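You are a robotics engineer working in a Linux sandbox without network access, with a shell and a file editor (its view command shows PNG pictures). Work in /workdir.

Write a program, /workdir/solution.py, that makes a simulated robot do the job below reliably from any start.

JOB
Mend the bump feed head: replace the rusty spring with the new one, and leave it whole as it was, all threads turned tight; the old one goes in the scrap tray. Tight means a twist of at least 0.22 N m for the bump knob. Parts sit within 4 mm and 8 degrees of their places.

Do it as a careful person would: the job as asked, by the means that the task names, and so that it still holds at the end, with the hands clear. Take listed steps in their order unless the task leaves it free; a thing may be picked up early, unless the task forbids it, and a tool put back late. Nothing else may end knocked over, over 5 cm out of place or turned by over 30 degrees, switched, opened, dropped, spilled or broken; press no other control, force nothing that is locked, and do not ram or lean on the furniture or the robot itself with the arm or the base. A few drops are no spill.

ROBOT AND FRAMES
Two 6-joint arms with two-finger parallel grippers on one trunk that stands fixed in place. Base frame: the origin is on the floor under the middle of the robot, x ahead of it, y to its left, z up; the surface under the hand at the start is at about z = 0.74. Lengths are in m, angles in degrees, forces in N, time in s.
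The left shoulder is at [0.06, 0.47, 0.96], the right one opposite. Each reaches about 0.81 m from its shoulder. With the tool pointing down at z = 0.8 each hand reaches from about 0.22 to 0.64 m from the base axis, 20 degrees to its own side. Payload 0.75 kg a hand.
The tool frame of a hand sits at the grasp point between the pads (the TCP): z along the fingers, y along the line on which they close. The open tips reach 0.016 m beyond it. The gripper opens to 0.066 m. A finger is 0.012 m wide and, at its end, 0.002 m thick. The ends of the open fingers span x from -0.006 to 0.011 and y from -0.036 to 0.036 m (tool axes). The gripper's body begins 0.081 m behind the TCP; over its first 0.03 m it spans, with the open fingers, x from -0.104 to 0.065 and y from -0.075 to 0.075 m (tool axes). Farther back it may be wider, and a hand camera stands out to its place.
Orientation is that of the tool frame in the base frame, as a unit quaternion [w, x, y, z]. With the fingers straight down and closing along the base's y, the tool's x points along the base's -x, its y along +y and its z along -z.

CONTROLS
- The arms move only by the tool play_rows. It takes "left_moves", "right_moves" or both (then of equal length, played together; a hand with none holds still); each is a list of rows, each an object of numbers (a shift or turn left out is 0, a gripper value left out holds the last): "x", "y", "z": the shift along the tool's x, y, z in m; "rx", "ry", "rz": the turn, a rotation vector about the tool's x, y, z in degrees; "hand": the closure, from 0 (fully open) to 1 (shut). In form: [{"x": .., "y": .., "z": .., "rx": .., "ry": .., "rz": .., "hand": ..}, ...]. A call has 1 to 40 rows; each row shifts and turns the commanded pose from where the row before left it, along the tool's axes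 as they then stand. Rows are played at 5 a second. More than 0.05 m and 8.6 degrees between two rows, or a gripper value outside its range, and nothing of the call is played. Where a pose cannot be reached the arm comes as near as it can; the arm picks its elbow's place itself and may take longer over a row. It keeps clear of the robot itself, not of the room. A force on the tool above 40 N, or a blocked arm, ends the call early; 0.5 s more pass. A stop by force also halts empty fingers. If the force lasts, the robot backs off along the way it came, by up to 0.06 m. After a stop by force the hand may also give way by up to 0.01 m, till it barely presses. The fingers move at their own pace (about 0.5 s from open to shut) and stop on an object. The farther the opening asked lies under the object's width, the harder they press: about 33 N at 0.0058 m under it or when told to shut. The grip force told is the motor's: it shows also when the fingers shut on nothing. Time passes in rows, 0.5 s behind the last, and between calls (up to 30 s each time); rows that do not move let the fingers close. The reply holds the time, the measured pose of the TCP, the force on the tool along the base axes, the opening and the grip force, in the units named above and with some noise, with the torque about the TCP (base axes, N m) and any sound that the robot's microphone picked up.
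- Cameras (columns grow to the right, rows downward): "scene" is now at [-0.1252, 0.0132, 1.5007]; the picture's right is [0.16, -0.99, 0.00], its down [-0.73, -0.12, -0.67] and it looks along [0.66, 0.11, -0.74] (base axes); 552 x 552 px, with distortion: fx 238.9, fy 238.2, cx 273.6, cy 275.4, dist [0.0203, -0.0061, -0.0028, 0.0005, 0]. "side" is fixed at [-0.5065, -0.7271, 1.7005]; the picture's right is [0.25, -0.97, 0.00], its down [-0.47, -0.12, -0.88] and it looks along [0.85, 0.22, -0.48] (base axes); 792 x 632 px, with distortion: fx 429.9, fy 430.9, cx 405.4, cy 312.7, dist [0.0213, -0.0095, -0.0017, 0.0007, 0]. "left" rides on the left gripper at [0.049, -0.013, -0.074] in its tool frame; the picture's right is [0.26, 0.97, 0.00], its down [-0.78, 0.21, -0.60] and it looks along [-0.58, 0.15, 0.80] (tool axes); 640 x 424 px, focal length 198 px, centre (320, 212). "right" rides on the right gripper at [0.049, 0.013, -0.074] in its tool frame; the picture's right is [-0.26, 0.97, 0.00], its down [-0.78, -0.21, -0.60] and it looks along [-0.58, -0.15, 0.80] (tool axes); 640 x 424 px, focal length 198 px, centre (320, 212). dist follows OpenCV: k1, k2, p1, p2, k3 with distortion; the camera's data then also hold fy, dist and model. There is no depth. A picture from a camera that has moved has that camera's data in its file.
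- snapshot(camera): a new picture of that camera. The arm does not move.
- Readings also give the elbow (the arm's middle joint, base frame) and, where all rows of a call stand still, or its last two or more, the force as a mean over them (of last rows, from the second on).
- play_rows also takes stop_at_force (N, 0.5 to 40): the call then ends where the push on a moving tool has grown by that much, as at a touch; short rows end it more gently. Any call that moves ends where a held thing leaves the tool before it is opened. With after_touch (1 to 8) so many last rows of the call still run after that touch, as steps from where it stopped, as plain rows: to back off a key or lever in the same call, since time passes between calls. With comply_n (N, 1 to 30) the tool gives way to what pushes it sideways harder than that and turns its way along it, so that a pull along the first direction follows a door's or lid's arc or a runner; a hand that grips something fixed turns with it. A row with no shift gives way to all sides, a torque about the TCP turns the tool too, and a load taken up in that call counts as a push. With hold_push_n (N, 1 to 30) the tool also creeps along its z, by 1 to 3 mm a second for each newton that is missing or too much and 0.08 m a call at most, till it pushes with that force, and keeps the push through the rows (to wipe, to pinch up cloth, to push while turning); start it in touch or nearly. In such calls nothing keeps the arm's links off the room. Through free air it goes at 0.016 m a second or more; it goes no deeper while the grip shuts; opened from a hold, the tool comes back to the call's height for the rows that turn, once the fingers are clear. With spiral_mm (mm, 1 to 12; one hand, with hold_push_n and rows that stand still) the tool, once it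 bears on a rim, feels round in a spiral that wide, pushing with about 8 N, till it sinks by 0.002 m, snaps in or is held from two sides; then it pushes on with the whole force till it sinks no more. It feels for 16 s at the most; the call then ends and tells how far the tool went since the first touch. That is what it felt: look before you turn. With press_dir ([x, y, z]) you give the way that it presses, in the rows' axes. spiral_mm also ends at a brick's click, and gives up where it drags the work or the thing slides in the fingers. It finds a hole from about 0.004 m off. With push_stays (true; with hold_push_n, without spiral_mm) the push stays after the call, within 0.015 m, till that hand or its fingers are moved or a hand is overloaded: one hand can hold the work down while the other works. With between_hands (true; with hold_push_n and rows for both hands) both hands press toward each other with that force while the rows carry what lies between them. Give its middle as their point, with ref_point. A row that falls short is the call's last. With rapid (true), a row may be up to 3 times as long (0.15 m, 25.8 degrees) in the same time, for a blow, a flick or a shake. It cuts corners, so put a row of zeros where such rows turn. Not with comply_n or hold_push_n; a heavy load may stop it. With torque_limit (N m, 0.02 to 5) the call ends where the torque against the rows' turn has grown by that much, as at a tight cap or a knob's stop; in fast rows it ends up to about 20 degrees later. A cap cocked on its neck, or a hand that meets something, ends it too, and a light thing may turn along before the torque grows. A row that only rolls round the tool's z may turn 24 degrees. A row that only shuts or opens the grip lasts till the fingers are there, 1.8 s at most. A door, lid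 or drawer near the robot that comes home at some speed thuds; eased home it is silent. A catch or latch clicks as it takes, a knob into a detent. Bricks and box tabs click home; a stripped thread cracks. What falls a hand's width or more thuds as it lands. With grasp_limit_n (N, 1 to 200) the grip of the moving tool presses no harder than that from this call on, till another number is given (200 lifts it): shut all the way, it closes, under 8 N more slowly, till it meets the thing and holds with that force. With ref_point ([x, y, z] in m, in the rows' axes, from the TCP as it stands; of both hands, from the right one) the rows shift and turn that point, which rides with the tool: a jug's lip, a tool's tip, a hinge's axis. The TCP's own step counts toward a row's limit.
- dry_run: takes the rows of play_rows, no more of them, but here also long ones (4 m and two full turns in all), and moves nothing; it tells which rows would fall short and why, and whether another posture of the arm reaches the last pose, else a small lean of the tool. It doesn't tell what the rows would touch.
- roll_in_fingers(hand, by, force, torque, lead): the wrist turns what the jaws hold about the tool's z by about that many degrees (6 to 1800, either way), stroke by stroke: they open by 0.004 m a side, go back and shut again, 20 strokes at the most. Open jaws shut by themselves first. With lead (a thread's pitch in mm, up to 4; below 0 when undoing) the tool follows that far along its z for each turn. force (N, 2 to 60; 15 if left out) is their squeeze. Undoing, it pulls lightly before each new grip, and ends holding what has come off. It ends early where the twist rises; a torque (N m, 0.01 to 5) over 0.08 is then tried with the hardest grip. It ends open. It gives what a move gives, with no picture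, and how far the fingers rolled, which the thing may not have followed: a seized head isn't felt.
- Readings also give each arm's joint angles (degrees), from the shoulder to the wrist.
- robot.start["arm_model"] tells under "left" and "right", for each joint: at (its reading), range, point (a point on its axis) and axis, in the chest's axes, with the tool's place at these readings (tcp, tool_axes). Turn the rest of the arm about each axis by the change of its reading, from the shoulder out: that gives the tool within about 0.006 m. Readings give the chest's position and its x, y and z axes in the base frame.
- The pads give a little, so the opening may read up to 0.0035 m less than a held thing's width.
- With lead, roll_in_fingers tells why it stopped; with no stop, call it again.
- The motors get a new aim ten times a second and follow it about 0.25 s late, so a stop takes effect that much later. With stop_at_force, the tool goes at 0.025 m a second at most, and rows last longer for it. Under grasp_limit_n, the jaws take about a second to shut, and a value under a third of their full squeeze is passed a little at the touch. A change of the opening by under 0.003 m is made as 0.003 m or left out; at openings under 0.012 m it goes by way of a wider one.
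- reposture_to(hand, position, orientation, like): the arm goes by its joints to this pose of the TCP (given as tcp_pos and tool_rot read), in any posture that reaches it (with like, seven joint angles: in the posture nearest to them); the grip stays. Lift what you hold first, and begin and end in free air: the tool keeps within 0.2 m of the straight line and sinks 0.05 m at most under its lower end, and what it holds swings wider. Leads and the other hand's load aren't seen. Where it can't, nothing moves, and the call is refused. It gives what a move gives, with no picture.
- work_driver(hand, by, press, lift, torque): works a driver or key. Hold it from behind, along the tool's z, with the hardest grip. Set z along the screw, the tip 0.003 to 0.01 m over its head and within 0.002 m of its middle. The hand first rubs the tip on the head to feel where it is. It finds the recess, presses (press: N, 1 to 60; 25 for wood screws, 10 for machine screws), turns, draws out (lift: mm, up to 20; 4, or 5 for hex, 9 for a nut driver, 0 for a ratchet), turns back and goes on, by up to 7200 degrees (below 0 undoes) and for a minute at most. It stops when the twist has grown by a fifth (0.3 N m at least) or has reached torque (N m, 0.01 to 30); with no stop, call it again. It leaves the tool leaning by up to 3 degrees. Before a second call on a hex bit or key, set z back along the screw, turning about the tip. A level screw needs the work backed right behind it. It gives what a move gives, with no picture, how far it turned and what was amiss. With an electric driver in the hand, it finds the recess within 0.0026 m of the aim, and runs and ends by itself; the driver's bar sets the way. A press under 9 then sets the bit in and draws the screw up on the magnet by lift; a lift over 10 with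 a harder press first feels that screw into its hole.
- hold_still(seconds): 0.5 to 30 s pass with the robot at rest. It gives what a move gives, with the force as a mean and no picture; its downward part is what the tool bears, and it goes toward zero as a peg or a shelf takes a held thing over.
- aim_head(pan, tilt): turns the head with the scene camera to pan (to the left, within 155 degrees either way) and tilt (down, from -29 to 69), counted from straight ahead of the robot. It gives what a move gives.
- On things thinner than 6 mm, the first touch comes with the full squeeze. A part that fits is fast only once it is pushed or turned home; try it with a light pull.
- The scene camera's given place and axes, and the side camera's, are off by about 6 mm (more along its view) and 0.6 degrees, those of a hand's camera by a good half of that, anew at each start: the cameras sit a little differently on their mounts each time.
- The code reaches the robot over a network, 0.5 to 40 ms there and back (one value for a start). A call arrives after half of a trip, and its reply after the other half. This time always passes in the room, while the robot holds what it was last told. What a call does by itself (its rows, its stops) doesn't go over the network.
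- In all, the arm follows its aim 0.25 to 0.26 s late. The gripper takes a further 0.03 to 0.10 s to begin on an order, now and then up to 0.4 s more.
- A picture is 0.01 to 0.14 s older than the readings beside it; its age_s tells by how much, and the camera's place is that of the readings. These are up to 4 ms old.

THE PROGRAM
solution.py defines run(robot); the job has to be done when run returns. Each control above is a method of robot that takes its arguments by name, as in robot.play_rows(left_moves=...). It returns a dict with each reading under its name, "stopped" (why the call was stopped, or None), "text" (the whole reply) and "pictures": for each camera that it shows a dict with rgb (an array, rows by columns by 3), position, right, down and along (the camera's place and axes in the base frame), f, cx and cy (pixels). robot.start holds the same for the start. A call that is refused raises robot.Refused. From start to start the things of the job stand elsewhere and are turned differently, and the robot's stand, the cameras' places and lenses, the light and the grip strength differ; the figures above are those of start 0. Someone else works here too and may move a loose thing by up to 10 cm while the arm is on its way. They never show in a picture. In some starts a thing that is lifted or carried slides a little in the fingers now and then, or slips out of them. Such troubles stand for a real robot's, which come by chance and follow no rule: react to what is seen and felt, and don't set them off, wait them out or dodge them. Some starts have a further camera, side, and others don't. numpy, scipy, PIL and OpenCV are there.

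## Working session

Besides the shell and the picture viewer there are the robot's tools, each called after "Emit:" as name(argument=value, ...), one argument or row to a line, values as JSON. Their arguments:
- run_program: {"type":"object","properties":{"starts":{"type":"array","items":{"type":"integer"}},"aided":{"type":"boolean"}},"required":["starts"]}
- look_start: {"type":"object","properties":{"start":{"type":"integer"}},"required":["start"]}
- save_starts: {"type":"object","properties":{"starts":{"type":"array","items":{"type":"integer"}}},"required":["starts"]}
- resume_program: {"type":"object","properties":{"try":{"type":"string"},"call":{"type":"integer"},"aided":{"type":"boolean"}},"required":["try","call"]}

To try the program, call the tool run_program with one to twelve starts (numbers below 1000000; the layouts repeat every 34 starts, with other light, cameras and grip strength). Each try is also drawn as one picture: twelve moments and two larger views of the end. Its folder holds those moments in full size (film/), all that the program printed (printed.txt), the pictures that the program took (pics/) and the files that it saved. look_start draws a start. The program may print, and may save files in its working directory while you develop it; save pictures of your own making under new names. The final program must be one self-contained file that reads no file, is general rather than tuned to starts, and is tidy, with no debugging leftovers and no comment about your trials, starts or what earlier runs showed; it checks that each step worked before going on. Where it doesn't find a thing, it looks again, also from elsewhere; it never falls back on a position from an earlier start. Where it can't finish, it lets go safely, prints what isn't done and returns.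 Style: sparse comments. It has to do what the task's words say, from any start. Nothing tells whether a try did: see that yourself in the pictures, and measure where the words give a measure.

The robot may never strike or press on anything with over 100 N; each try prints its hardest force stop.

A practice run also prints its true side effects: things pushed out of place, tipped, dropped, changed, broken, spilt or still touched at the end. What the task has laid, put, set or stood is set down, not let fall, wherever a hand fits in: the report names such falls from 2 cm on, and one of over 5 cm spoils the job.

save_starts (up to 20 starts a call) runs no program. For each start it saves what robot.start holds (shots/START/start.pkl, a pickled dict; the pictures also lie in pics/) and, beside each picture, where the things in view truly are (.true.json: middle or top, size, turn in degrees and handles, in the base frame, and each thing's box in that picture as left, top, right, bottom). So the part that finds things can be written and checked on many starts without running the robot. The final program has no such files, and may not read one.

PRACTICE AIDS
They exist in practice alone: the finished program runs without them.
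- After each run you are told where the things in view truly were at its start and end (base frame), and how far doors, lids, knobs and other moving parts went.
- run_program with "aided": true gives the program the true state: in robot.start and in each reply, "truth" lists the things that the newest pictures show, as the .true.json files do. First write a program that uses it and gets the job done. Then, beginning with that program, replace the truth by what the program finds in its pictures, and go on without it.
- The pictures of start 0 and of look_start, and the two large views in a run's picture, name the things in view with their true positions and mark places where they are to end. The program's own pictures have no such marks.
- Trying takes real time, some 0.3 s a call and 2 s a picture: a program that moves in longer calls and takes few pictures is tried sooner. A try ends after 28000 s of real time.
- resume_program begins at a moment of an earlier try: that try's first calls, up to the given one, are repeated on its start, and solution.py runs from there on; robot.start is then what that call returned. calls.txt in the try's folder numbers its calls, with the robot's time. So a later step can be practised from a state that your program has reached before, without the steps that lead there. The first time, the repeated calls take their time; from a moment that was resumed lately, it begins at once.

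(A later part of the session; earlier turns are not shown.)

Emit:
run_program(
  starts=[20,34,35,36,37,38,39,40,41,42,43,44],
  aided=true,
)

```text
start 20: the program ran to its end; ended at 498 s after 373 calls; force stops 0; side effects: none; picture: runs/020_start20/film.png
truly, at the start (base frame, m): new spring middle [0.478, 0.077, 0.753], turned 172.0 degrees; wound spool middle [0.47, -0.07, 0.805], turned -90.0 degrees; head cover middle [0.47, -0.07, 0.812], turned -90.0 degrees; bump knob middle [0.47, -0.07, 0.841], turned -90.0 degrees; scrap tray top [0.485, -0.201, 0.744], turned 163.0 degrees; scrap tray middle [0.485, -0.201, 0.751], turned 163.0 degrees; leaflet middle [0.72, -0.023, 0.873], turned -81.0 degrees
truly, at the end (base frame, m): new spring middle [0.471, -0.072, 0.787], turned 133.0 degrees; thrust ring middle [0.47, -0.07, 0.804], turned -89.0 degrees; wound spool middle [0.47, -0.07, 0.805], turned -89.0 degrees; head cover middle [0.47, -0.07, 0.812], turned -90.0 degrees; bump knob middle [0.47, -0.07, 0.841], turned 115.0 degrees; rusty spring middle [0.486, -0.2, 0.757], turned -102.0 degrees; scrap tray top [0.485, -0.201, 0.744], turned 163.0 degrees; hose coupler middle [0.32, 0.525, 0.765], turned -90.0 degrees; nozzle cap middle [0.395, 0.55, 0.748], turned -90.0 degrees; scrap tray middle [0.485, -0.201, 0.751], turned 163.0 degrees
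[20 25s] head [456.8 -69.1] right {'tray': ('[  15.2 -132.9]', 162), 'spring': ('[ 10.3 147. ]', 0)}
[373 498s] DONE
[373 498s] real 661 cpu 18

start 34: the program ran to its end; ended at 498 s after 371 calls; force stops 0; side effects: none; picture: runs/020_start34/film.png
truly, at the start (base frame, m): new spring middle [0.308, 0.045, 0.753], turned 14.0 degrees; wound spool middle [0.42, 0.08, 0.805], turned -90.0 degrees; head cover middle [0.42, 0.08, 0.812], turned -90.0 degrees; bump knob middle [0.42, 0.08, 0.841], turned -90.0 degrees; scrap tray top [0.44, -0.17, 0.744], turned -90.0 degrees; scrap tray middle [0.44, -0.17, 0.751], turned -90.0 degrees; leaflet middle [0.634, 0.031, 0.873], turned -99.0 degrees
truly, at the end (base frame, m): new spring middle [0.419, 0.081, 0.787], turned 27.0 degrees; head cover middle [0.42, 0.08, 0.812], turned -89.0 degrees; bump knob middle [0.42, 0.08, 0.841], turned 135.0 degrees; rusty spring middle [0.439, -0.169, 0.757], turned -126.0 degrees; scrap tray top [0.44, -0.17, 0.744], turned -90.0 degrees; hose coupler middle [0.27, 0.675, 0.765], turned -90.0 degrees; scrap tray middle [0.44, -0.17, 0.751], turned -90.0 degrees; nozzle cap middle [0.345, 0.7, 0.748], turned -90.0 degrees
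[18 23s] head [410.   91.3] left {'tray': ('[  30.  -253.3]', 96), 'spring': ('[-115.   -38.2]', 0)}
[371 498s] DONE
[371 498s] real 660 cpu 19

start 35: the program ran to its end; ended at 466 s after 362 calls; force stops 0; side effects: none; picture: runs/020_start35/film.png
truly, at the start (base frame, m): new spring middle [0.324, 0.281, 0.753], turned 113.0 degrees; wound spool middle [0.37, 0.18, 0.805], turned -90.0 degrees; head cover middle [0.37, 0.18, 0.812], turned -90.0 degrees; bump knob middle [0.37, 0.18, 0.841], turned -90.0 degrees; scrap tray top [0.39, -0.07, 0.744], turned -90.0 degrees; scrap tray middle [0.39, -0.07, 0.751], turned -90.0 degrees; leaflet middle [0.643, 0.122, 0.873], turned -90.0 degrees
truly, at the end (base frame, m): head cover middle [0.37, 0.18, 0.812], turned -91.0 degrees; bump knob middle [0.37, 0.18, 0.841], turned 101.0 degrees; rusty spring middle [0.395, -0.07, 0.757], turned -126.0 degrees; scrap tray top [0.39, -0.07, 0.744], turned -90.0 degrees; scrap tray middle [0.39, -0.07, 0.751], turned -90.0 degrees
[18 22s] head [382.9 187.6] left {'tray': ('[   1.1 -253.6]', 84), 'spring': ('[-37.4 105.9]', 0)}
[362 466s] DONE
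[362 466s] real 651 cpu 18

start 36: the program ran to its end; ended at 548 s after 402 calls; force stops 0; side effects: none; picture: runs/020_start36/film.png
truly, at the start (base frame, m): new spring middle [0.315, -0.104, 0.753], turned -65.0 degrees; head cover middle [0.47, 0.08, 0.812], turned -90.0 degrees; bump knob middle [0.47, 0.08, 0.841], turned -90.0 degrees; scrap tray top [0.495, -0.05, 0.744], turned -19.0 degrees; scrap tray middle [0.495, -0.05, 0.751], turned -19.0 degrees; leaflet middle [0.701, -0.025, 0.873], turned -86.0 degrees
truly, at the end (base frame, m): new spring middle [0.47, 0.081, 0.787], turned -30.0 degrees; head cover middle [0.47, 0.08, 0.812], turned -90.0 degrees; bump knob middle [0.47, 0.08, 0.841], turned 116.0 degrees; rusty spring middle [0.502, -0.046, 0.757], turned -122.0 degrees; scrap tray top [0.495, -0.05, 0.744], turned -19.0 degrees; hose coupler middle [0.32, 0.675, 0.765], turned -90.0 degrees; nozzle cap middle [0.395, 0.7, 0.748], turned -90.0 degrees
[20 27s] head [477.2  97.2] left {'tray': ('[  30.8 -129.2]', 162), 'spring': ('[-150.6 -191.6]', 0)}
[402 548s] DONE
[402 548s] real 715 cpu 23

start 37: the program ran to its end; ended at 513 s after 385 calls; force stops 0; side effects: none; picture: runs/020_start37/film.png
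truly, at the start (base frame, m): new spring middle [0.448, -0.006, 0.753], turned 73.0 degrees; head cover middle [0.37, 0.08, 0.812], turned -90.0 degrees; bump knob middle [0.37, 0.08, 0.841], turned -90.0 degrees; scrap tray top [0.39, -0.17, 0.744], turned -90.0 degrees; scrap tray middle [0.39, -0.17, 0.751], turned -90.0 degrees; leaflet middle [0.616, 0.01, 0.873], turned -100.0 degrees
truly, at the end (base frame, m): new spring middle [0.371, 0.081, 0.787], turned 100.0 degrees; head cover middle [0.37, 0.08, 0.812], turned -89.0 degrees; bump knob middle [0.37, 0.08, 0.841], turned 128.0 degrees; rusty spring middle [0.391, -0.168, 0.757], turned -124.0 degrees; scrap tray top [0.39, -0.17, 0.744], turned -90.0 degrees; scrap tray middle [0.39, -0.17, 0.751], turned -90.0 degrees; hose coupler middle [0.22, 0.675, 0.765], turned -90.0 degrees; nozzle cap middle [0.295, 0.7, 0.748], turned -90.0 degrees
[18 23s] head [375.2  68.3] left {'tray': ('[  24.8 -252.3]', 90), 'spring': ('[ 80.6 -85.2]', 0)}
[385 513s] DONE
[385 513s] real 675 cpu 20

start 38: the program ran to its end; ended at 500 s after 380 calls; force stops 0; side effects: none; picture: runs/020_start38/film.png
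truly, at the start (base frame, m): new spring middle [0.369, 0.234, 0.753], turned -176.0 degrees; head cover middle [0.47, 0.13, 0.812], turned -90.0 degrees; bump knob middle [0.47, 0.13, 0.841], turned -90.0 degrees; scrap tray top [0.49, -0.12, 0.744], turned -90.0 degrees; scrap tray middle [0.49, -0.12, 0.751], turned -90.0 degrees
truly, at the end (base frame, m): head cover middle [0.47, 0.13, 0.812], turned -91.0 degrees; bump knob middle [0.47, 0.13, 0.841], turned 127.0 degrees; rusty spring middle [0.491, -0.12, 0.757], turned -129.0 degrees; scrap tray top [0.49, -0.12, 0.744], turned -90.0 degrees; hose coupler middle [0.32, 0.725, 0.765], turned -90.0 degrees; scrap tray middle [0.49, -0.12, 0.751], turned -90.0 degrees
[21 28s] head [450.2 140.4] left {'tray': ('[  33.8 -250.4]', 90), 'spring': ('[-106.1  100. ]', 0)}
[380 500s] DONE
[380 500s] real 667 cpu 18

start 39: the program ran to its end; ended at 705 s after 505 calls; force stops 0; side effects: none; picture: runs/020_start39/film.png
truly, at the start (base frame, m): new spring middle [0.312, 0.134, 0.753], turned 141.0 degrees; wound spool middle [0.42, 0.23, 0.805], turned -90.0 degrees; head cover middle [0.42, 0.23, 0.812], turned -90.0 degrees; bump knob middle [0.42, 0.23, 0.841], turned -90.0 degrees; scrap tray top [0.44, -0.02, 0.744], turned -90.0 degrees; scrap tray middle [0.44, -0.02, 0.751], turned -90.0 degrees
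truly, at the end (base frame, m): head cover middle [0.42, 0.23, 0.812], turned -90.0 degrees; bump knob middle [0.42, 0.23, 0.841], turned -120.0 degrees; rusty spring middle [0.439, -0.03, 0.757], turned 158.0 degrees; scrap tray top [0.44, -0.02, 0.744], turned -90.0 degrees; leaflet middle [0.67, 0.33, 0.873], turned -75.0 degrees
[18 22s] head [413.1 221.4] left {'tray': ('[  22.9 -253.4]', 90), 'spring': ('[-108.6  -96.8]', 0)}
[335 436s] MISHAP the knob has slipped out of the fingers
[350 453s] MISHAP the knob has slipped out of the fingers
[350 453s] STOP stopped in row 6 (left hand): the held thing left the tool; the commanded pose is now the measured o 
[365 470s] MISHAP the knob has slipped out of the fingers
[365 470s] STOP stopped in row 5 (left hand): the held thing left the tool; the commanded pose is now the measured o 
[380 486s] MISHAP the knob has slipped out of the fingers
[380 486s] STOP stopped in row 6 (left hand): the held thing left the tool; the commanded pose is now the measured o 
[505 705s] DONE
[505 705s] real 927 cpu 21

start 40: the program ran to its end; ended at 481 s after 363 calls; force stops 0; side effects: none; picture: runs/020_start40/film.png
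truly, at the start (base frame, m): new spring middle [0.294, 0.148, 0.753], turned -173.0 degrees; wound spool middle [0.42, 0.18, 0.805], turned -90.0 degrees; head cover middle [0.42, 0.18, 0.812], turned -90.0 degrees; bump knob middle [0.42, 0.18, 0.841], turned -90.0 degrees; scrap tray top [0.44, -0.07, 0.744], turned -90.0 degrees; scrap tray middle [0.44, -0.07, 0.751], turned -90.0 degrees; leaflet middle [0.676, 0.13, 0.873], turned -102.0 degrees
truly, at the end (base frame, m): new spring middle [0.42, 0.179, 0.787], turned -159.0 degrees; head cover middle [0.42, 0.18, 0.812], turned -90.0 degrees; bump knob middle [0.42, 0.18, 0.841], turned 115.0 degrees; rusty spring middle [0.438, -0.069, 0.757], turned -125.0 degrees; scrap tray top [0.44, -0.07, 0.744], turned -90.0 degrees; scrap tray middle [0.44, -0.07, 0.751], turned -90.0 degrees
[18 22s] head [432.4 185.2] left {'tray': ('[   9.6 -253.2]', 90), 'spring': ('[-128.4  -25.6]', 0)}
[363 481s] DONE
[363 481s] real 634 cpu 18

start 41: the program ran to its end; ended at 476 s after 361 calls; force stops 0; side effects: none; picture: runs/020_start41/film.png
truly, at the start (base frame, m): new spring middle [0.485, 0.02, 0.753], turned -45.0 degrees; head cover middle [0.42, 0.13, 0.812], turned -90.0 degrees; bump knob middle [0.42, 0.13, 0.841], turned -90.0 degrees; scrap tray top [0.347, -0.063, 0.744], turned -110.0 degrees; scrap tray middle [0.347, -0.063, 0.751], turned -110.0 degrees; leaflet middle [0.685, 0.227, 0.873], turned -98.0 degrees
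truly, at the end (base frame, m): new spring middle [0.419, 0.131, 0.787], turned -40.0 degrees; head cover middle [0.42, 0.13, 0.812], turned -89.0 degrees; bump knob middle [0.42, 0.13, 0.841], turned 126.0 degrees; rusty spring middle [0.349, -0.033, 0.757], turned -107.0 degrees; scrap tray top [0.347, -0.063, 0.744], turned -110.0 degrees; hose coupler middle [0.27, 0.725, 0.765], turned -90.0 degrees; scrap tray middle [0.347, -0.063, 0.751], turned -110.0 degrees; nozzle cap middle [0.345, 0.75, 0.748], turned -90.0 degrees
[18 23s] head [410.8 138.1] left {'tray': ('[ -64.8 -198.1]', 72), 'spring': ('[  70.  -107.3]', 0)}
[361 476s] DONE
[361 476s] real 631 cpu 19

start 42: the program ran to its end; ended at 562 s after 433 calls; force stops 0; side effects: none; picture: runs/020_start42/film.png
truly, at the start (base frame, m): new spring middle [0.366, -0.085, 0.753], turned -67.0 degrees; head cover middle [0.42, 0.03, 0.812], turned -90.0 degrees; bump knob middle [0.42, 0.03, 0.841], turned -90.0 degrees; scrap tray top [0.44, -0.22, 0.744], turned -90.0 degrees; scrap tray middle [0.44, -0.22, 0.751], turned -90.0 degrees
truly, at the end (base frame, m): new spring middle [0.422, 0.03, 0.787], turned -16.0 degrees; head cover middle [0.42, 0.03, 0.812], turned -89.0 degrees; bump knob middle [0.42, 0.03, 0.841], turned 99.0 degrees; rusty spring middle [0.44, -0.218, 0.757], turned -136.0 degrees; scrap tray top [0.44, -0.22, 0.744], turned -90.0 degrees; hose coupler middle [0.27, 0.625, 0.765], turned -90.0 degrees; scrap tray middle [0.44, -0.22, 0.751], turned -90.0 degrees; nozzle cap middle [0.345, 0.65, 0.748], turned -90.0 degrees
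[18 23s] head [421.8  29.4] left {'tray': ('[  30.2 -251.4]', 90), 'spring': ('[ -50.  -117.5]', 0)}
[212 289s] MISHAP the spring is not seated
[433 562s] DONE
[433 562s] real 714 cpu 20

start 43: the program ran to its end; ended at 565 s after 449 calls; force stops 0; side effects: th knob is still touched; picture: runs/020_start43/film.png
truly, at the start (base frame, m): new spring middle [0.31, 0.118, 0.753], turned -150.0 degrees; head cover middle [0.42, 0.08, 0.812], turned -90.0 degrees; bump knob middle [0.42, 0.08, 0.841], turned -90.0 degrees; scrap tray top [0.44, -0.17, 0.744], turned -90.0 degrees; scrap tray middle [0.44, -0.17, 0.751], turned -90.0 degrees; leaflet middle [0.67, 0.0, 0.873], turned -88.0 degrees
truly, at the end (base frame, m): new spring middle [0.418, 0.08, 0.787], turned -144.0 degrees; head cover middle [0.42, 0.08, 0.812], turned -90.0 degrees; bump knob middle [0.42, 0.08, 0.841], turned 121.0 degrees; rusty spring middle [0.315, -0.02, 0.753], turned -105.0 degrees; scrap tray top [0.44, -0.17, 0.744], turned -90.0 degrees; scrap tray middle [0.44, -0.17, 0.751], turned -90.0 degrees; leaflet middle [0.67, 0.0, 0.873], turned -88.0 degrees
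[18 23s] head [431.   63.1] left {'tray': ('[  15.  -253.1]', 90), 'spring': ('[-109.9   40.7]', 0)}
[342 443s] MISHAP the knob has slipped out of the fingers
[359 462s] MISHAP the knob has slipped out of the fingers
[359 462s] STOP stopped in row 7 (left hand): the held thing left the tool; the commanded pose is now the measured o 
[374 479s] MISHAP the knob has slipped out of the fingers
[374 479s] STOP stopped in row 6 (left hand): the held thing left the tool; the commanded pose is now the measured o 
[389 496s] MISHAP the knob has slipped out of the fingers
[389 496s] STOP stopped in row 8 (left hand): the held thing left the tool; the commanded pose is now the measured o 
[404 513s] MISHAP the knob has slipped out of the fingers
[404 513s] STOP stopped in row 6 (left hand): the held thing left the tool; the commanded pose is now the measured o 
[419 530s] MISHAP the knob has slipped out of the fingers
[419 530s] STOP stopped in row 6 (left hand): the held thing left the tool; the commanded pose is now the measured o 
[434 547s] MISHAP the knob has slipped out of the fingers
[434 547s] STOP stopped in row 6 (left hand): the held thing left the tool; the commanded pose is now the measured o 
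[449 565s] MISHAP the knob has slipped out of the fingers
[449 565s] STOP stopped in row 8 (left hand): the held thing left the tool; the commanded pose is now the measured o 
[449 565s] MISHAP the knob has slipped out of the fingers
[449 565s] FAILED in 10 putting the knob in Failed(Failed('the knob has slipped out of the fingers'))
[449 565s] real 759 cpu 19

start 44: the program ran to its end; ended at 478 s after 365 calls; force stops 0; side effects: none; picture: runs/020_start44/film.png
truly, at the start (base frame, m): new spring middle [0.3, 0.032, 0.753], turned 86.0 degrees; head cover middle [0.37, 0.18, 0.812], turned -90.0 degrees; bump knob middle [0.37, 0.18, 0.841], turned -90.0 degrees; scrap tray top [0.39, -0.07, 0.744], turned -90.0 degrees; scrap tray middle [0.39, -0.07, 0.751], turned -90.0 degrees; leaflet middle [0.609, 0.211, 0.873], turned -105.0 degrees
truly, at the end (base frame, m): head cover middle [0.37, 0.18, 0.812], turned -91.0 degrees; bump knob middle [0.37, 0.18, 0.841], turned 117.0 degrees; rusty spring middle [0.392, -0.064, 0.757], turned -125.0 degrees; scrap tray top [0.39, -0.07, 0.744], turned -90.0 degrees; leaflet middle [0.609, 0.211, 0.873], turned -105.0 degrees; scrap tray middle [0.39, -0.07, 0.751], turned -90.0 degrees
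[18 22s] head [378.  197.5] left {'tray': ('[  26.  -251.5]', 90), 'spring': ('[ -66.9 -149.8]', 0)}
[365 478s] DONE
[365 478s] real 641 cpu 17
```

```bash
cd /workdir && python3 dig.py 020 | cut -c1-700; sed -n '/===== 10/,$p' runs/020_start43/log.txt | cut -c1-200 | sed -n '12,75p'
```

```text
20 | 285:s9 fit cover q0.44 d1 t1; 292:s9 fit cover q0.44 d0 t1; snap@20 | Tz 0.14 0.6
34 | 65:s1 fit knob q0.48 d2 t1; 120:s4 fit ring q0.75 d5 t2; 129:s4 fit ring q0.43 d3 t2; 156:MOVED new spring 59; 158:MOVED new spring 27; 261:s9 fit cover q0.44 d2 t0; 268:s9 fit cover q0.48 d0 t0; snap@25 | Tz 0.35 0.54
35 | 258:s9 fit cover q0.41 d2 t0; 265:s9 fit cover q0.46 d1 t0; snap@19 | Tz 0.47
36 | 18:s0 fit spring q0.39 d1 t0; 20:s0 fit spring q0.29 d6 t0; 123:TILT thrust ring 23 z72; 123:s4 fit ring q0.3 d2 t2; 131:s4 fit ring q0.6 d2 t10; 174:s6 fit spring q0.8 d5 t0; 209:MOVED thrust ring 37; 210:MOVED thrust ring 43; 281:s9 fit cover q0.44 d1 t0; snap@21; 398:s11 fit old spring q0.81 d6 t0 | Tz 0.13 0.59
37 | 155:MOVED new spring 51; 156:s6 fit spring q0.17 d4 t0; 157:MOVED new spring 31; 279:s9 fit cover q0.45 d1 t0; 286:s9 fit cover q0.44 d0 t0; snap@28 | Tz 0.33 0.47
38 | snap@18; 311:s10 retry | Tz 0.37 0.48
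39 | snap@22; 335:MISHAP the knob has slipped out of the fingers; 350:MISHAP the knob has slipped out of the fingers; 350:STOP stopped in row 6 (left hand): the held thing left the tool; the c; 365:MISHAP the knob has slipped out of the fingers; 365:STOP stopped in row 5 (left hand): the held thing left the tool; the c; 371:s10 fit knob q0.18 d9 t0; 380:MISHAP the knob has slipped out of the fingers; 380:STOP stopped in row 6 (left hand): the held thing left the tool; the c; 430:s10 retry | Tz 0.22 0.19 0.39 0.47
40 | 196:s7 fit ring q0.43 d0 t1; 258:s9 fit cover q0.41 d1 t0; 265:s9 fit cover q0.43 d1 t0; snap@20 | Tz 0.25 0.38 0.42 0.47
41 | 177:s6 fit spring q0.58 d5 t0; snap@23 | Tz 0.13 0.45 0.49
42 | 18:s0 fit spring q0.33 d13 t0; 168:s6 fit spring q0.61 d5 t0; 178:s6 fit spring q0.62 d5 t0; 212:MISHAP the spring is not seated; 221:s6 retry; 323:s9 fit cover q0.44 d1 t0; 329:s9 fit cover q0.46 d1 t1; snap@21 | Tz 0.42 0.64
43 | 262:s9 fit cover q0.47 d1 t1; 269:s9 fit cover q0.47 d1 t0; snap@21; 342:MISHAP the knob has slipped out of the fingers; 348:s10 fit knob q0.24 d4 t0; 359:MISHAP the knob has slipped out of the fingers; 359:STOP stopped in row 7 (left hand): the held thing left the tool; the c; 374:MISHAP the knob has slipped out of the fingers; 374:STOP stopped in row 6 (left hand): the held thing left the tool; the c; 380:s10 fit knob q0.18 d4 t0; 389:MISHAP the knob has slipped out of the fingers; 389:STOP stopped in row 8 (left hand): the held thing left the tool; the c; 395:s10 fit knob q0.18 d13 t0; 404:MISHAP the knob has slipped out of the fingers; 404:STOP stopped in row 6 (left hand): the held
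44 | 18:s0 fit spring q0.0 d0 t0; 256:s9 fit cover q0.47 d2 t0; snap@23 | Tz 0.19 0.34 0.5
 292   349  FIT knob 0.86 84 from [-82.7 113.4  -0.6] to [-82.9 113.3  -0.1] tilt 0.1
 293   351    l take.grasp 4 p [-83.5 113.3  18.6] e [-0.7 -0.   0.1] F [-1  0  3] Tz 0.04 gap 65.8   
 294   352    l close_on.set_gap 2 p [-83.5 113.7  18.7] e [0.  0.4 0.1] F [1 0 0] Tz -0.03 gap 44.2   
 295   355       TRUTH bump knob [0.423, 0.083, 0.871] yaw -8.0 tilt 1 [0.859, 0.883]
 295   355    l travel.go 11 p [  2.9   2.4 136.9] e [ 2.9  2.4 -1. ] F [-7  9  0] Tz 0.04 gap 44.2 foot 118.2  
 296   357       TRUTH bump knob [0.423, 0.08, 0.871] yaw 154.0 tilt 0 [0.859, 0.882]
 296   357    l put_on.spin 7 p [  3.3  -0.2 136.9] e [ 3.6 -1.5 -1. ] F [-1  2  1] Tz -0.1 gap 43.7 foot 118.2  
 297   357  LOOK l True 0.74 179 [-0.4  0.7  0.4  0.1  0.1 -0.1]
 297   357  FIT knob 0.63 57 from [  3.4  -0.2 118.8] to [  3.3   0.8 119.8] tilt 0.2
 297   357  FIT knob 0.64 60 from [  3.4  -0.2 118.8] to [  3.    1.1 119.2] tilt 2.0
 298   358       TRUTH bump knob [0.42, 0.076, 0.87] yaw 154.0 tilt 1 [0.858, 0.882]
 298   358    l put_on.thread_on 2 p [ -0.2  -4.4 137. ] e [-0.4 -2.9  1.8] F [ 8 -8 -1] Tz 0.05 gap 43.7 foot 119.2  
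 299   359       TRUTH bump knob [0.421, 0.079, 0.863] yaw 154.0 tilt 0 [0.851, 0.875]
 299   359    l bears.step 3 p [  0.4  -1.3 129.7] e [-0.1 -1.8 -0.7] F [ 0 -1  2] Tz 0.11 gap 43.7 foot 111.9  
 300   359  LOOK l True 0.74 175 [ 0.1  0.2  0.7 -0.1 -0.   0. ]
 300   359  FIT knob 0.55 58 from [  1.   -1.1 112.1] to [  0.9  -1.  112. ] tilt 0.2
 300   359  FIT knob 0.61 59 from [  1.   -1.1 112.1] to [  0.6  -0.7 111.4] tilt 1.8
 301   360       TRUTH bump knob [0.421, 0.079, 0.858] yaw 154.0 tilt 0 [0.846, 0.87]
 301   360    l bears.step 2 p [  1.2  -1.5 124.8] e [ 0.3 -1.8 -0.9] F [ 0 -1  3] Tz 0.1 gap 43.7 foot 106.9  
 302   361       TRUTH bump knob [0.421, 0.08, 0.855] yaw 154.0 tilt 0 [0.844, 0.867]
 302   361    l bears.step 1 p [  0.5  -0.8 121.8] e [ 0.2 -1.1 -1.3] F [ 2 -1  3] Tz 0.02 gap 43.7 foot 104.0  
 303   362       TRUTH bump knob [0.421, 0.078, 0.853] yaw 154.0 tilt 1 [0.841, 0.865]
 303   362    l bears.step 1 p [  0.3  -2.  119.9] e [ 0.2 -1.8 -0.7] F [ 1 -2  3] Tz -0.03 gap 43.7 foot 102.0  
 304   363    l bears.step 1 p [  0.3  -1.7 119.6] e [ 0.1 -1.5  1.4] F [ 0 -2  6] Tz -0.02 gap 43.7 foot 101.7  
 305   363    l bears.step 1 p [  0.6  -1.3 119. ] e [ 0.4 -1.1  3.3] F [0 0 9] Tz -0.02 gap 43.7 foot 101.1  
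 306   364       TRUTH bump knob [0.42, 0.08, 0.848] yaw 133.0 tilt 0 [0.837, 0.86]
 306   364    l wriggle.spin 1 p [ -0.3  -0.5 114.9] e [-0.8 -0.2 -0.8] F [ 2 -2  9] Tz 0.12 gap 43.5 foot 97.0  
 307   365    l wriggle.spin 1 p [  0.1  -0.5 114.9] e [-0.  -0.3 -0.8] F [-3  4  6] Tz -0.08 gap 43.5 foot 97.0  
 308   366    l bears.step 1 p [  0.1  -0.5 114.8] e [-0.  -0.3  2.9] F [-5  6  6] Tz -0.06 gap 43.5 foot 96.9  
 309   366    l bears.step 1 p [  0.3  -0.7 114.6] e [ 0.1 -0.4  6.5] F [-4  4 12] Tz -0.08 gap 43.5 foot 96.7  
 310   371    l screw_on.spin 14 p [  0.5   0.  113.3] e [0.8 0.5 6.4] F [-7  7 12] Tz 0.11 gap 43.5 foot 95.4  
 311   372    l pull.step 2 p [  0.6   0.1 113.5] e [0.9 0.6 3.5] F [ 0 -1  0] Tz 0.15 gap 43.5 foot 95.6  
 312   372    l pull.step 1 p [  0.4   0.2 113.7] e [0.7 0.7 0.7] F [-1  0 -5] Tz 0.17 gap 43.5 foot 95.8  
 313   373    l pull.step 1 p [  0.3   0.3 113.7] e [ 0.7  0.8 -2.3] F [ -2   2 -10] Tz 0.1 gap 43.5 foot 95.8  
 314   374    l regrip.set_gap 2 p [  0.8  -0.4 113.5] e [ 0.4 -0.7 -0.1] F [ 2 -2  0] Tz 0.09 gap 65.6   
 315   378    l regrip.spin 14 p [  1.3  -0.4 114.4] e [ 0.5 -0.9  0.7] F [0 1 0] Tz -0.09 gap 65.6   
 316   379    l regrip.settle 2 p [ -0.3  -1.9 115.7] e [-0.3 -1.9 -0.1] F [-7  9 -1] Tz 0.09 gap 65.6   
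 317   380    l close_on.set_gap 2 p [  0.9  -2.8 116.1] e [ 1.2 -0.8  0.4] F [-3  5  0] Tz -0.09 gap 44.2   
 318   385    l screw_on.spin 14 p [  2.2  -0.5 114.9] e [3.  1.7 0.5] F [-1  2  0] Tz 0.11 gap 44.0 foot 96.1  
 319   386    l regrip.set_gap 2 p [  2.5  -1.2 114.8] e [ 0.3 -0.7 -0.1] F [ 1 -1  0] Tz -0.04 gap 65.9   
 320   390    l regrip.spin 14 p [  3.5  -1.3 116.1] e [ 0.8 -1.1  1.1] F [ 0  1 -1] Tz -0.08 gap 65.9   
 321   391    l regrip.settle 2 p [ -1.1  -1.7 113.4] e [-1.1 -1.7 -1.2] F [  9 -10  -2] Tz 0.08 gap 65.9   
 322   393    l close_on.set_gap 2 p [  0.1  -0.6 114.5] e [1.2 1.1 1.2] F [ 2 -2  2] Tz 0.07 gap 44.6   
 323   396    l screw_on.spin 14 p [  0.8  -0.1 113. ] e [2.3 1.8 0.9] F [ 0 -1  0] Tz 0.14 gap 44.6 foot 94.6  
 324   397    l regrip.set_gap 2 p [  1.   -0.4 113.1] e [ 0.2 -0.3  0.1] F [-2  3  0] Tz 0.0 gap 65.9   
 325   400    l regrip.spin 14 p [  2.3  -1.6 115. ] e [ 1.  -1.7  2. ] F [ 2 -1  0] Tz -0.1 gap 65.9   
 326   401    l regrip.settle 2 p [  0.3  -0.5 112.3] e [ 0.3 -0.5 -1.1] F [  9 -10  -2] Tz 0.05 gap 65.9   
 327   403    l close_on.set_gap 2 p [  0.3  -0.9 112.3] e [ 0.  -0.3 -0. ] F [ 5 -5  2] Tz -0.01 gap 43.7   
 328   408    l screw_on.spin 14 p [  0.7   0.1 111.3] e [0.8 0.9 0.2] F [-2  2  0] Tz 0.1 gap 43.7 foot 93.9  
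 329   409    l regrip.set_gap 2 p [  1.2  -0.9 111.2] e [ 0.5 -0.9 -0.1] F [ 2 -2  0] Tz -0.01 gap 65.6   
 330   413    l regrip.spin 14 p [  1.3  -0.4 111. ] e [ 0.2 -0.6 -0.4] F [ 0  0 -1] Tz -0.08 gap 65.6   
 331   414    l close_on.set_gap 2 p [  0.5  -1.6 111.2] e [-0.9 -1.2  0.2] F [-2  2  0] Tz -0.04 gap 44.6   
 332   419    l screw_on.spin 14 p [  1.8  -0.6 110.1] e [0.9 0.  0.4] F [ 2 -2 -1] Tz 0.13 gap 44.5 foot 92.7  
 333   420    l regrip.set_gap 2 p [  2.4  -1.6 110. ] e [ 0.6 -1.  -0.2] F [ 5 -7  1] Tz 0.07 gap 65.9   
 334   424    l regrip.spin 14 p [  3.1  -2.  111.1] e [ 0.8 -1.6  0.9] F [ 3 -3  0] Tz -0.09 gap 65.9   
 335   424    l regrip.settle 1 p [  0.5   0.9 111.2] e [0.5 0.9 0.2] F [-1  2 -2] Tz 0.1 gap 65.9   
 336   426    l close_on.set_gap 2 p [ -0.4   0.2 111.3] e [-0.9 -0.8  0.1] F [ 1 -1  0] Tz 0.01 gap 43.8   
 337   430    l screw_on.spin 14 p [ -0.6   0.4 110.1] e [-0.6 -0.2  0.1] F [ 2 -2  2] Tz 0.14 gap 43.8 foot 91.3  
 338   431    l regrip.set_gap 2 p [  0.3  -0.8 110.2] e [ 0.9 -1.3  0.1] F [ 2 -4  0] Tz -0.07 gap 65.8   
 339   435    l regrip.spin 14 p [  0.7  -0.9 110.5] e [ 0.8 -1.6  0.4] F [ 2 -4  1] Tz -0.08 gap 65.8   
 340   436    l close_on.set_gap 2 p [  0.7  -2.  110.8] e [-0.  -1.1  0.3] F [0 2 0] Tz 0.0 gap 44.2   
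 341   442    l screw_on.spin 14 p [ 14.5  -1.7 109.9] e [0. 0. 0.] F [10 -8 -1] Tz -0.36 gap 38.1 foot 90.3 stopped in row 14 (left hand): the torque grew by the amount asked; the commanded pose is n
 342   443 # MISHAP the knob has slipped out of the fingers
 342   443    l tighten.spin 1 p [ 14.8  -1.5 109.9] e [0.3 0.1 0.1] F [ 11 -10   0] Tz 0.19 gap 37.3   
```

```bash
cd /workdir && sed -n '/===== 10/,$p' runs/020_start43/log.txt | cut -c1-260 | sed -n '76,112p' | grep -v "FIT\|CAND"; echo; sed -n '/===== 10/,$p' runs/020_start39/log.txt | grep -v "FIT\|CAND" | cut -c1-180 | awk '$1>=330 && $1<=336 || $1>=344 && $1<=351 || $1>=389 && $1<=402'; grep -h "torque grew" runs/0{19,20}_*/log.txt | cut -c1-130
```

```text
 343   444    l release.set_gap 2 p [ 10.6  -0.5 108. ] e [-4.2  1.  -1.9] F [ 5 -5  0] Tz -0.07 gap 55.0   
 344   446    l empty_hands.release 6 p [  8.1   2.5 149.9] e [-2.5  3.  -3.2] F [ 0  0 -4] Tz -0.07 gap 55.0   
 345   447    l travel.go 1 p [  7.9   2.1 151.5] e [-0.2 -0.4  1.6] F [ 3 -2 -3] Tz -0.12 gap 55.0   
 346   449    l go.spin 7 p [  9.1  -0.2 153.9] e [-0.1 -1.6  4. ] F [ 7 -6 -1] Tz -0.07 gap 55.0   
 347   450    l travel.go 5 p [-38.7  44.9 261.9] e [-4.3 -4.2  1.9] F [ 7 -8  2] Tz -0.07 gap 55.0   
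 348   450  LOOK l True 0.59 446 [ 0.3 -0.3 -0.1  0.  -0.   0. ]
 349   452    l travel.go 6 p [ -3.9   2.2 139.6] e [-3.9  2.2 -2.9] F [-8  8  0] Tz 0.07 gap 55.0   
 350   452  LOOK l False 0.49 298 [-0.  -0.   0.5 -0.1 -0.   0. ]
 351   453    l travel.go 1 p [  0.    1.2 142.7] e [ 0.   1.2 -0.3] F [-9  8 -1] Tz 0.07 gap 55.0   
 352   453  LOOK l True 0.71 194 [-0.1 -0.   0.5 -0.1 -0.   0. ]
 353   454    l draw.set_gap 2 p [ -0.1   1.5 144.2] e [0.1 0.1 0.9] F [ 0 -1 -1] Tz -0.1 gap 64.2   
 354   456    l put_on.draw 4 p [  0.1   1.7 125.6] e [0.1 1.7 0.1] F [1 0 2] Tz 0.0 gap 64.2   
 355   457    l draw.grasp 4 p [ -1.1   1.8 108.7] e [-1.1  1.8  1.2] F [ 1 -1  3] Tz -0.11 gap 64.2   
 356   458    l grasp.settle 1 p [ -1.1   1.6 106.7] e [-1.1  1.6 -0.8] F [-5  8  1] Tz -0.09 gap 64.2   
 357   458    l grasp.settle 1 p [  0.4  -0.2 108.3] e [ 0.4 -0.2  0.8] F [-7  8  1] Tz -0.11 gap 64.2   
 358   460    l close_on.set_gap 2 p [ -0.7  -0.3 108.1] e [-1.1 -0.2 -0.2] F [ 2 -3  0] Tz 0.06 gap 43.5   
 359   462 # MISHAP the knob has slipped out of the fingers
 359   462    l unscrew.spin 7 p [-19.3 -22.2 111.6] e [0. 0. 0.] F [ 1 -1 -1] Tz 0.06 gap 0.0  stopped in row 7 (left hand): the held thing left the tool; the commanded pose is now the measured one 
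 359   462 # STOP stopped in row 7 (left hand): the held thing left the tool; the commanded pose is now the measured o 
 360   463    l release.set_gap 2 p [-13.  -24.  112.2] e [ 6.4 -1.8  0.5] F [ 2 -3 -1] Tz 0.11 gap 40.0   
 361   465    l empty_hands.release 6 p [ -7.6 -27.  158.2] e [ 5.4 -3.   1. ] F [ 1 -2 -5] Tz 0.02 gap 40.0   
 362   466    l travel.go 1 p [ -5.9 -29.6 161.2] e [ 1.7 -2.6  3.1] F [  7 -10  -1] Tz 0.09 gap 40.0   
 363   468    l go.spin 6 p [ -4.6 -31.  162.8] e [ 3.1 -2.4  4.5] F [  8 -10  -1] Tz 0.12 gap 40.0   
 364   469    l travel.go 5 p [-60.6  35.4 259.6] e [ 3.6  3.8 -0.4] F [ 6 -6  0] Tz 0.08 gap 40.0   
 365   469  LOOK l True 0.6 454 [-0.   0.2 -0.  -0.   0.  -0. ]
 366   471    l travel.go 6 p [ -0.7   0.1 142.4] e [-0.7  0.1 -0.1] F [-8  9 -1] Tz -0.09 gap 40.0   
 367   471  LOOK l False 0.49 301 [ 0.1 -0.   0.4 -0.  -0.1 -0. ]
 368   472    l travel.go 1 p [  0.8   0.3 142.4] e [ 0.8  0.3 -0.6] F [-8  8 -1] Tz -0.09 gap 40.0   
 369   472  LOOK l True 0.72 193 [ 0.1  0.1  0.3 -0.  -0.   0. ]

 330   422    l close_on.set_gap 2 p [ -0.2  -0.7 112.3] e [ 0.3 -0.8 -0. ] F [-2  1 -1] Tz -0.04 gap 44.1   
 331   427    l screw_on.spin 14 p [  0.   -0.4 110.9] e [ 0.9  0.2 -0.3] F [2 1 0] Tz 0.1 gap 44.1 foot 91.1  
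 332   428    l regrip.set_gap 2 p [  1.   -0.3 110.8] e [ 1.   0.1 -0.1] F [ 1 -2  0] Tz -0.03 gap 65.9   
 333   431    l regrip.spin 14 p [  0.8  -0.2 110.9] e [ 0.4 -0.4  0. ] F [2 0 0] Tz -0.01 gap 65.9   
 334   433    l close_on.set_gap 2 p [  0.6  -1.4 110.8] e [-0.3 -1.3 -0.1] F [-3  1  1] Tz 0.06 gap 44.5   
 335   436 # MISHAP the knob has slipped out of the fingers
 335   436    l screw_on.spin 14 p [ 15.5   6.9 111.8] e [0. 0. 0.] F [ 8  2 -1] Tz -0.22 gap 35.0  stopped in row 14 (left hand): the torque grew by the amount asked; the commande
 336   437    l release.set_gap 2 p [  6.8   3.7 108.5] e [-8.7 -3.2 -3.3] F [ 8 -5 -3] Tz -0.13 gap 52.8   
 344   445    l travel.go 1 p [ -2.    1.1 140.6] e [-2.   1.1 -2.4] F [-6  3 -1] Tz 0.07 gap 52.8   
 345   445  LOOK l True 0.79 199 [-0.1 -0.2  0.2 -0.  -0.  -0. ]
 346   447    l draw.set_gap 2 p [ -1.9   1.3 141. ] e [0.2 0.4 0.5] F [ 0  0 -2] Tz -0.06 gap 63.8   
 347   448    l put_on.draw 4 p [ -0.6  -0.2 126.1] e [-0.6 -0.2  0.6] F [0 0 2] Tz -0.07 gap 63.8   
 348   449    l draw.grasp 4 p [ -0.1  -0.6 108.3] e [-0.1 -0.6  0.8] F [2 0 2] Tz 0.02 gap 63.8   
 349   451    l close_on.set_gap 2 p [  0.   -0.5 108.1] e [ 0.1  0.  -0.1] F [3 0 0] Tz -0.03 gap 44.1   
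 350   453 # MISHAP the knob has slipped out of the fingers
 350   453    l unscrew.spin 8 p [-19.4 -23.8 108.5] e [0. 0. 0.] F [ 3 -2  0] Tz 0.09 gap 0.0  stopped in row 6 (left hand): the held thing left the tool; the commanded pose is no
 350   453 # STOP stopped in row 6 (left hand): the held thing left the tool; the commanded pose is now the measured o 
 351   454    l release.set_gap 2 p [-14.7 -22.8 109.8] e [4.7 1.1 1.4] F [-3  1 -2] Tz 0.01 gap 40.1   
 389   495    l draw.set_gap 2 p [  1.   0. 143.] e [-0.3 -0.4  0.2] F [ 0  0 -1] Tz 0.04 gap 64.0   
 390   496    l put_on.draw 3 p [  1.5   0.4 126.9] e [1.5 0.4 1.4] F [2 0 3] Tz -0.04 gap 64.0   
 391   498    l draw.grasp 4 p [ -0.2  -1.  108.1] e [-0.2 -1.   0.6] F [2 0 3] Tz -0.03 gap 64.0   
 392   500    l close_on.set_gap 2 p [ -0.   -0.6 107.3] e [ 0.2  0.4 -0.8] F [ 3 -2  0] Tz -0.1 gap 43.5   
 393   502    l unscrew.spin 8 p [  4.4  -7.6 107.7] e [ 6.1 -8.  -0.9] F [11 -8 -6] Tz -0.16 gap 42.6 foot 89.5  
 394   503    l regrip.set_gap 2 p [  5.2  -8.3 107.7] e [ 0.9 -0.6 -0. ] F [ 2 -1 -1] Tz 0.09 gap 65.5   
 395   506    l regrip.spin 14 p [  1.9  -9.9 107. ] e [-2.1 -1.7 -0.8] F [-2  1 -1] Tz 0.09 gap 65.5   
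 396   507    l regrip.settle 2 p [  1.3  -1.8 110.4] e [ 1.3 -1.8  2.2] F [ 6 -4 -4] Tz 0.1 gap 65.5   
 397   508    l regrip.settle 2 p [  0.5  -0.4 107.4] e [ 0.5 -0.4 -0.8] F [-4  1  1] Tz 0.07 gap 65.5   
 398   510    l close_on.set_gap 2 p [  0.9  -0.4 107.2] e [ 0.4 -0.  -0.2] F [1 0 0] Tz -0.01 gap 44.5   
 399   513    l unscrew.spin 14 p [  0.1  -1.2 108.3] e [-0.8 -1.5 -0.3] F [ 1 -1 -1] Tz -0.09 gap 44.5 foot 90.7  
 400   514    l regrip.set_gap 2 p [ -0.2  -1.  108.4] e [-0.3  0.3  0.1] F [-3  2 -1] Tz 0.12 gap 65.5   
 401   517    l regrip.spin 14 p [  0.5  -2.3 108.6] e [ 0.8 -0.5  0.3] F [ 1 -1  0] Tz 0.05 gap 65.5   
 402   518    l regrip.settle 2 p [  0.1  -0.5 108.9] e [ 0.1 -0.5 -0.4] F [ 4 -3 -3] Tz -0.02 gap 65.5   
 317   427    l screw_on.spin 14 p [  2.6  -0.5 107.6] e [0. 0. 0.] F [ 2 -2  2] Tz -0.51 gap 43.9 foot 89.2 stopped in row 13 (le
 337   462    l screw_on.spin 14 p [  7.4   2.2 109.5] e [0. 0. 0.] F [3 0 0] Tz -0.48 gap 42.5 foot 91.2 stopped in row 14 (left 
 329   479    l screw_on.spin 14 p [  6.3   2.9 109. ] e [0. 0. 0.] F [-2  5  0] Tz -0.66 gap 43.7 foot 91.9 stopped in row 14 (le
 352   483    r screw_on.spin 14 p [ -2.   12.3 108.6] e [0. 0. 0.] F [12 14  0] Tz -0.28 gap 40.5 foot 90.4 stopped in row 14 (ri
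 326   456    l screw_on.spin 14 p [  7.   -0.1 109.2] e [0. 0. 0.] F [ 7 -5  0] Tz -0.49 gap 44.0 foot 90.9 stopped in row 14 (le
 349   462    l screw_on.spin 14 p [  6.6   3.7 108.6] e [0. 0. 0.] F [ 5 -1  0] Tz -0.53 gap 42.7 foot 91.3 stopped in row 14 (le
 346   478    l screw_on.spin 14 p [  4.2   1.2 110.1] e [0. 0. 0.] F [ 6 -6  2] Tz -0.55 gap 44.5 foot 90.0 stopped in row 13 (le
 363   486    r screw_on.spin 14 p [ -0.8   6.7 110.4] e [0. 0. 0.] F [4 4 1] Tz -0.73 gap 43.3 foot 90.2 stopped in row 14 (right
 342   460    l screw_on.spin 14 p [  8.7   2.3 111. ] e [0. 0. 0.] F [ 6 -3 -1] Tz -0.3 gap 42.4 foot 90.5 stopped in row 14 (lef
 334   430    l screw_on.spin 14 p [ 11.6   2.3 110.4] e [0. 0. 0.] F [ 8 -2  0] Tz -0.28 gap 41.6 foot 91.2 stopped in row 14 (le
 356   486    l screw_on.spin 14 p [  7.2   0.4 110.8] e [0. 0. 0.] F [ 5 -2  1] Tz -0.58 gap 43.9 foot 91.0 stopped in row 14 (le
 355   474    l screw_on.spin 14 p [  7.8   1.3 110. ] e [0. 0. 0.] F [4 0 0] Tz -0.57 gap 42.5 foot 90.2 stopped in row 14 (left 
 351   462    l screw_on.spin 14 p [ 10.6   3.4 109.8] e [0. 0. 0.] F [ 4 -2  0] Tz -0.32 gap 41.2 foot 91.3 stopped in row 14 (le
 335   436    l screw_on.spin 14 p [ 15.5   6.9 111.8] e [0. 0. 0.] F [ 8  2 -1] Tz -0.22 gap 35.0  stopped in row 14 (left hand):
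 475   663    l screw_on.spin 14 p [  3.6  10.1 107.7] e [0. 0. 0.] F [1 5 1] Tz -0.28 gap 41.0 foot 89.8 stopped in row 13 (left 
 333   444    l screw_on.spin 14 p [  8.4   5.8 109.4] e [0. 0. 0.] F [ 6 -1  0] Tz -0.34 gap 42.5 foot 90.4 stopped in row 14 (le
 349   459    l screw_on.spin 14 p [  6.8   0.2 110.1] e [0. 0. 0.] F [2 0 0] Tz -0.6 gap 43.7 foot 90.5 stopped in row 14 (left h
 404   524    l screw_on.spin 14 p [  9.2   2.2 108. ] e [0. 0. 0.] F [0 5 0] Tz -0.23 gap 41.6 foot 91.7 stopped in row 14 (left 
 341   442    l screw_on.spin 14 p [ 14.5  -1.7 109.9] e [0. 0. 0.] F [10 -8 -1] Tz -0.36 gap 38.1 foot 90.3 stopped in row 14 (le
 334   438    l screw_on.spin 14 p [  7.5  -0.2 109.5] e [0. 0. 0.] F [ 5 -1  0] Tz -0.45 gap 43.2 foot 91.0 stopped in row 14 (le
```

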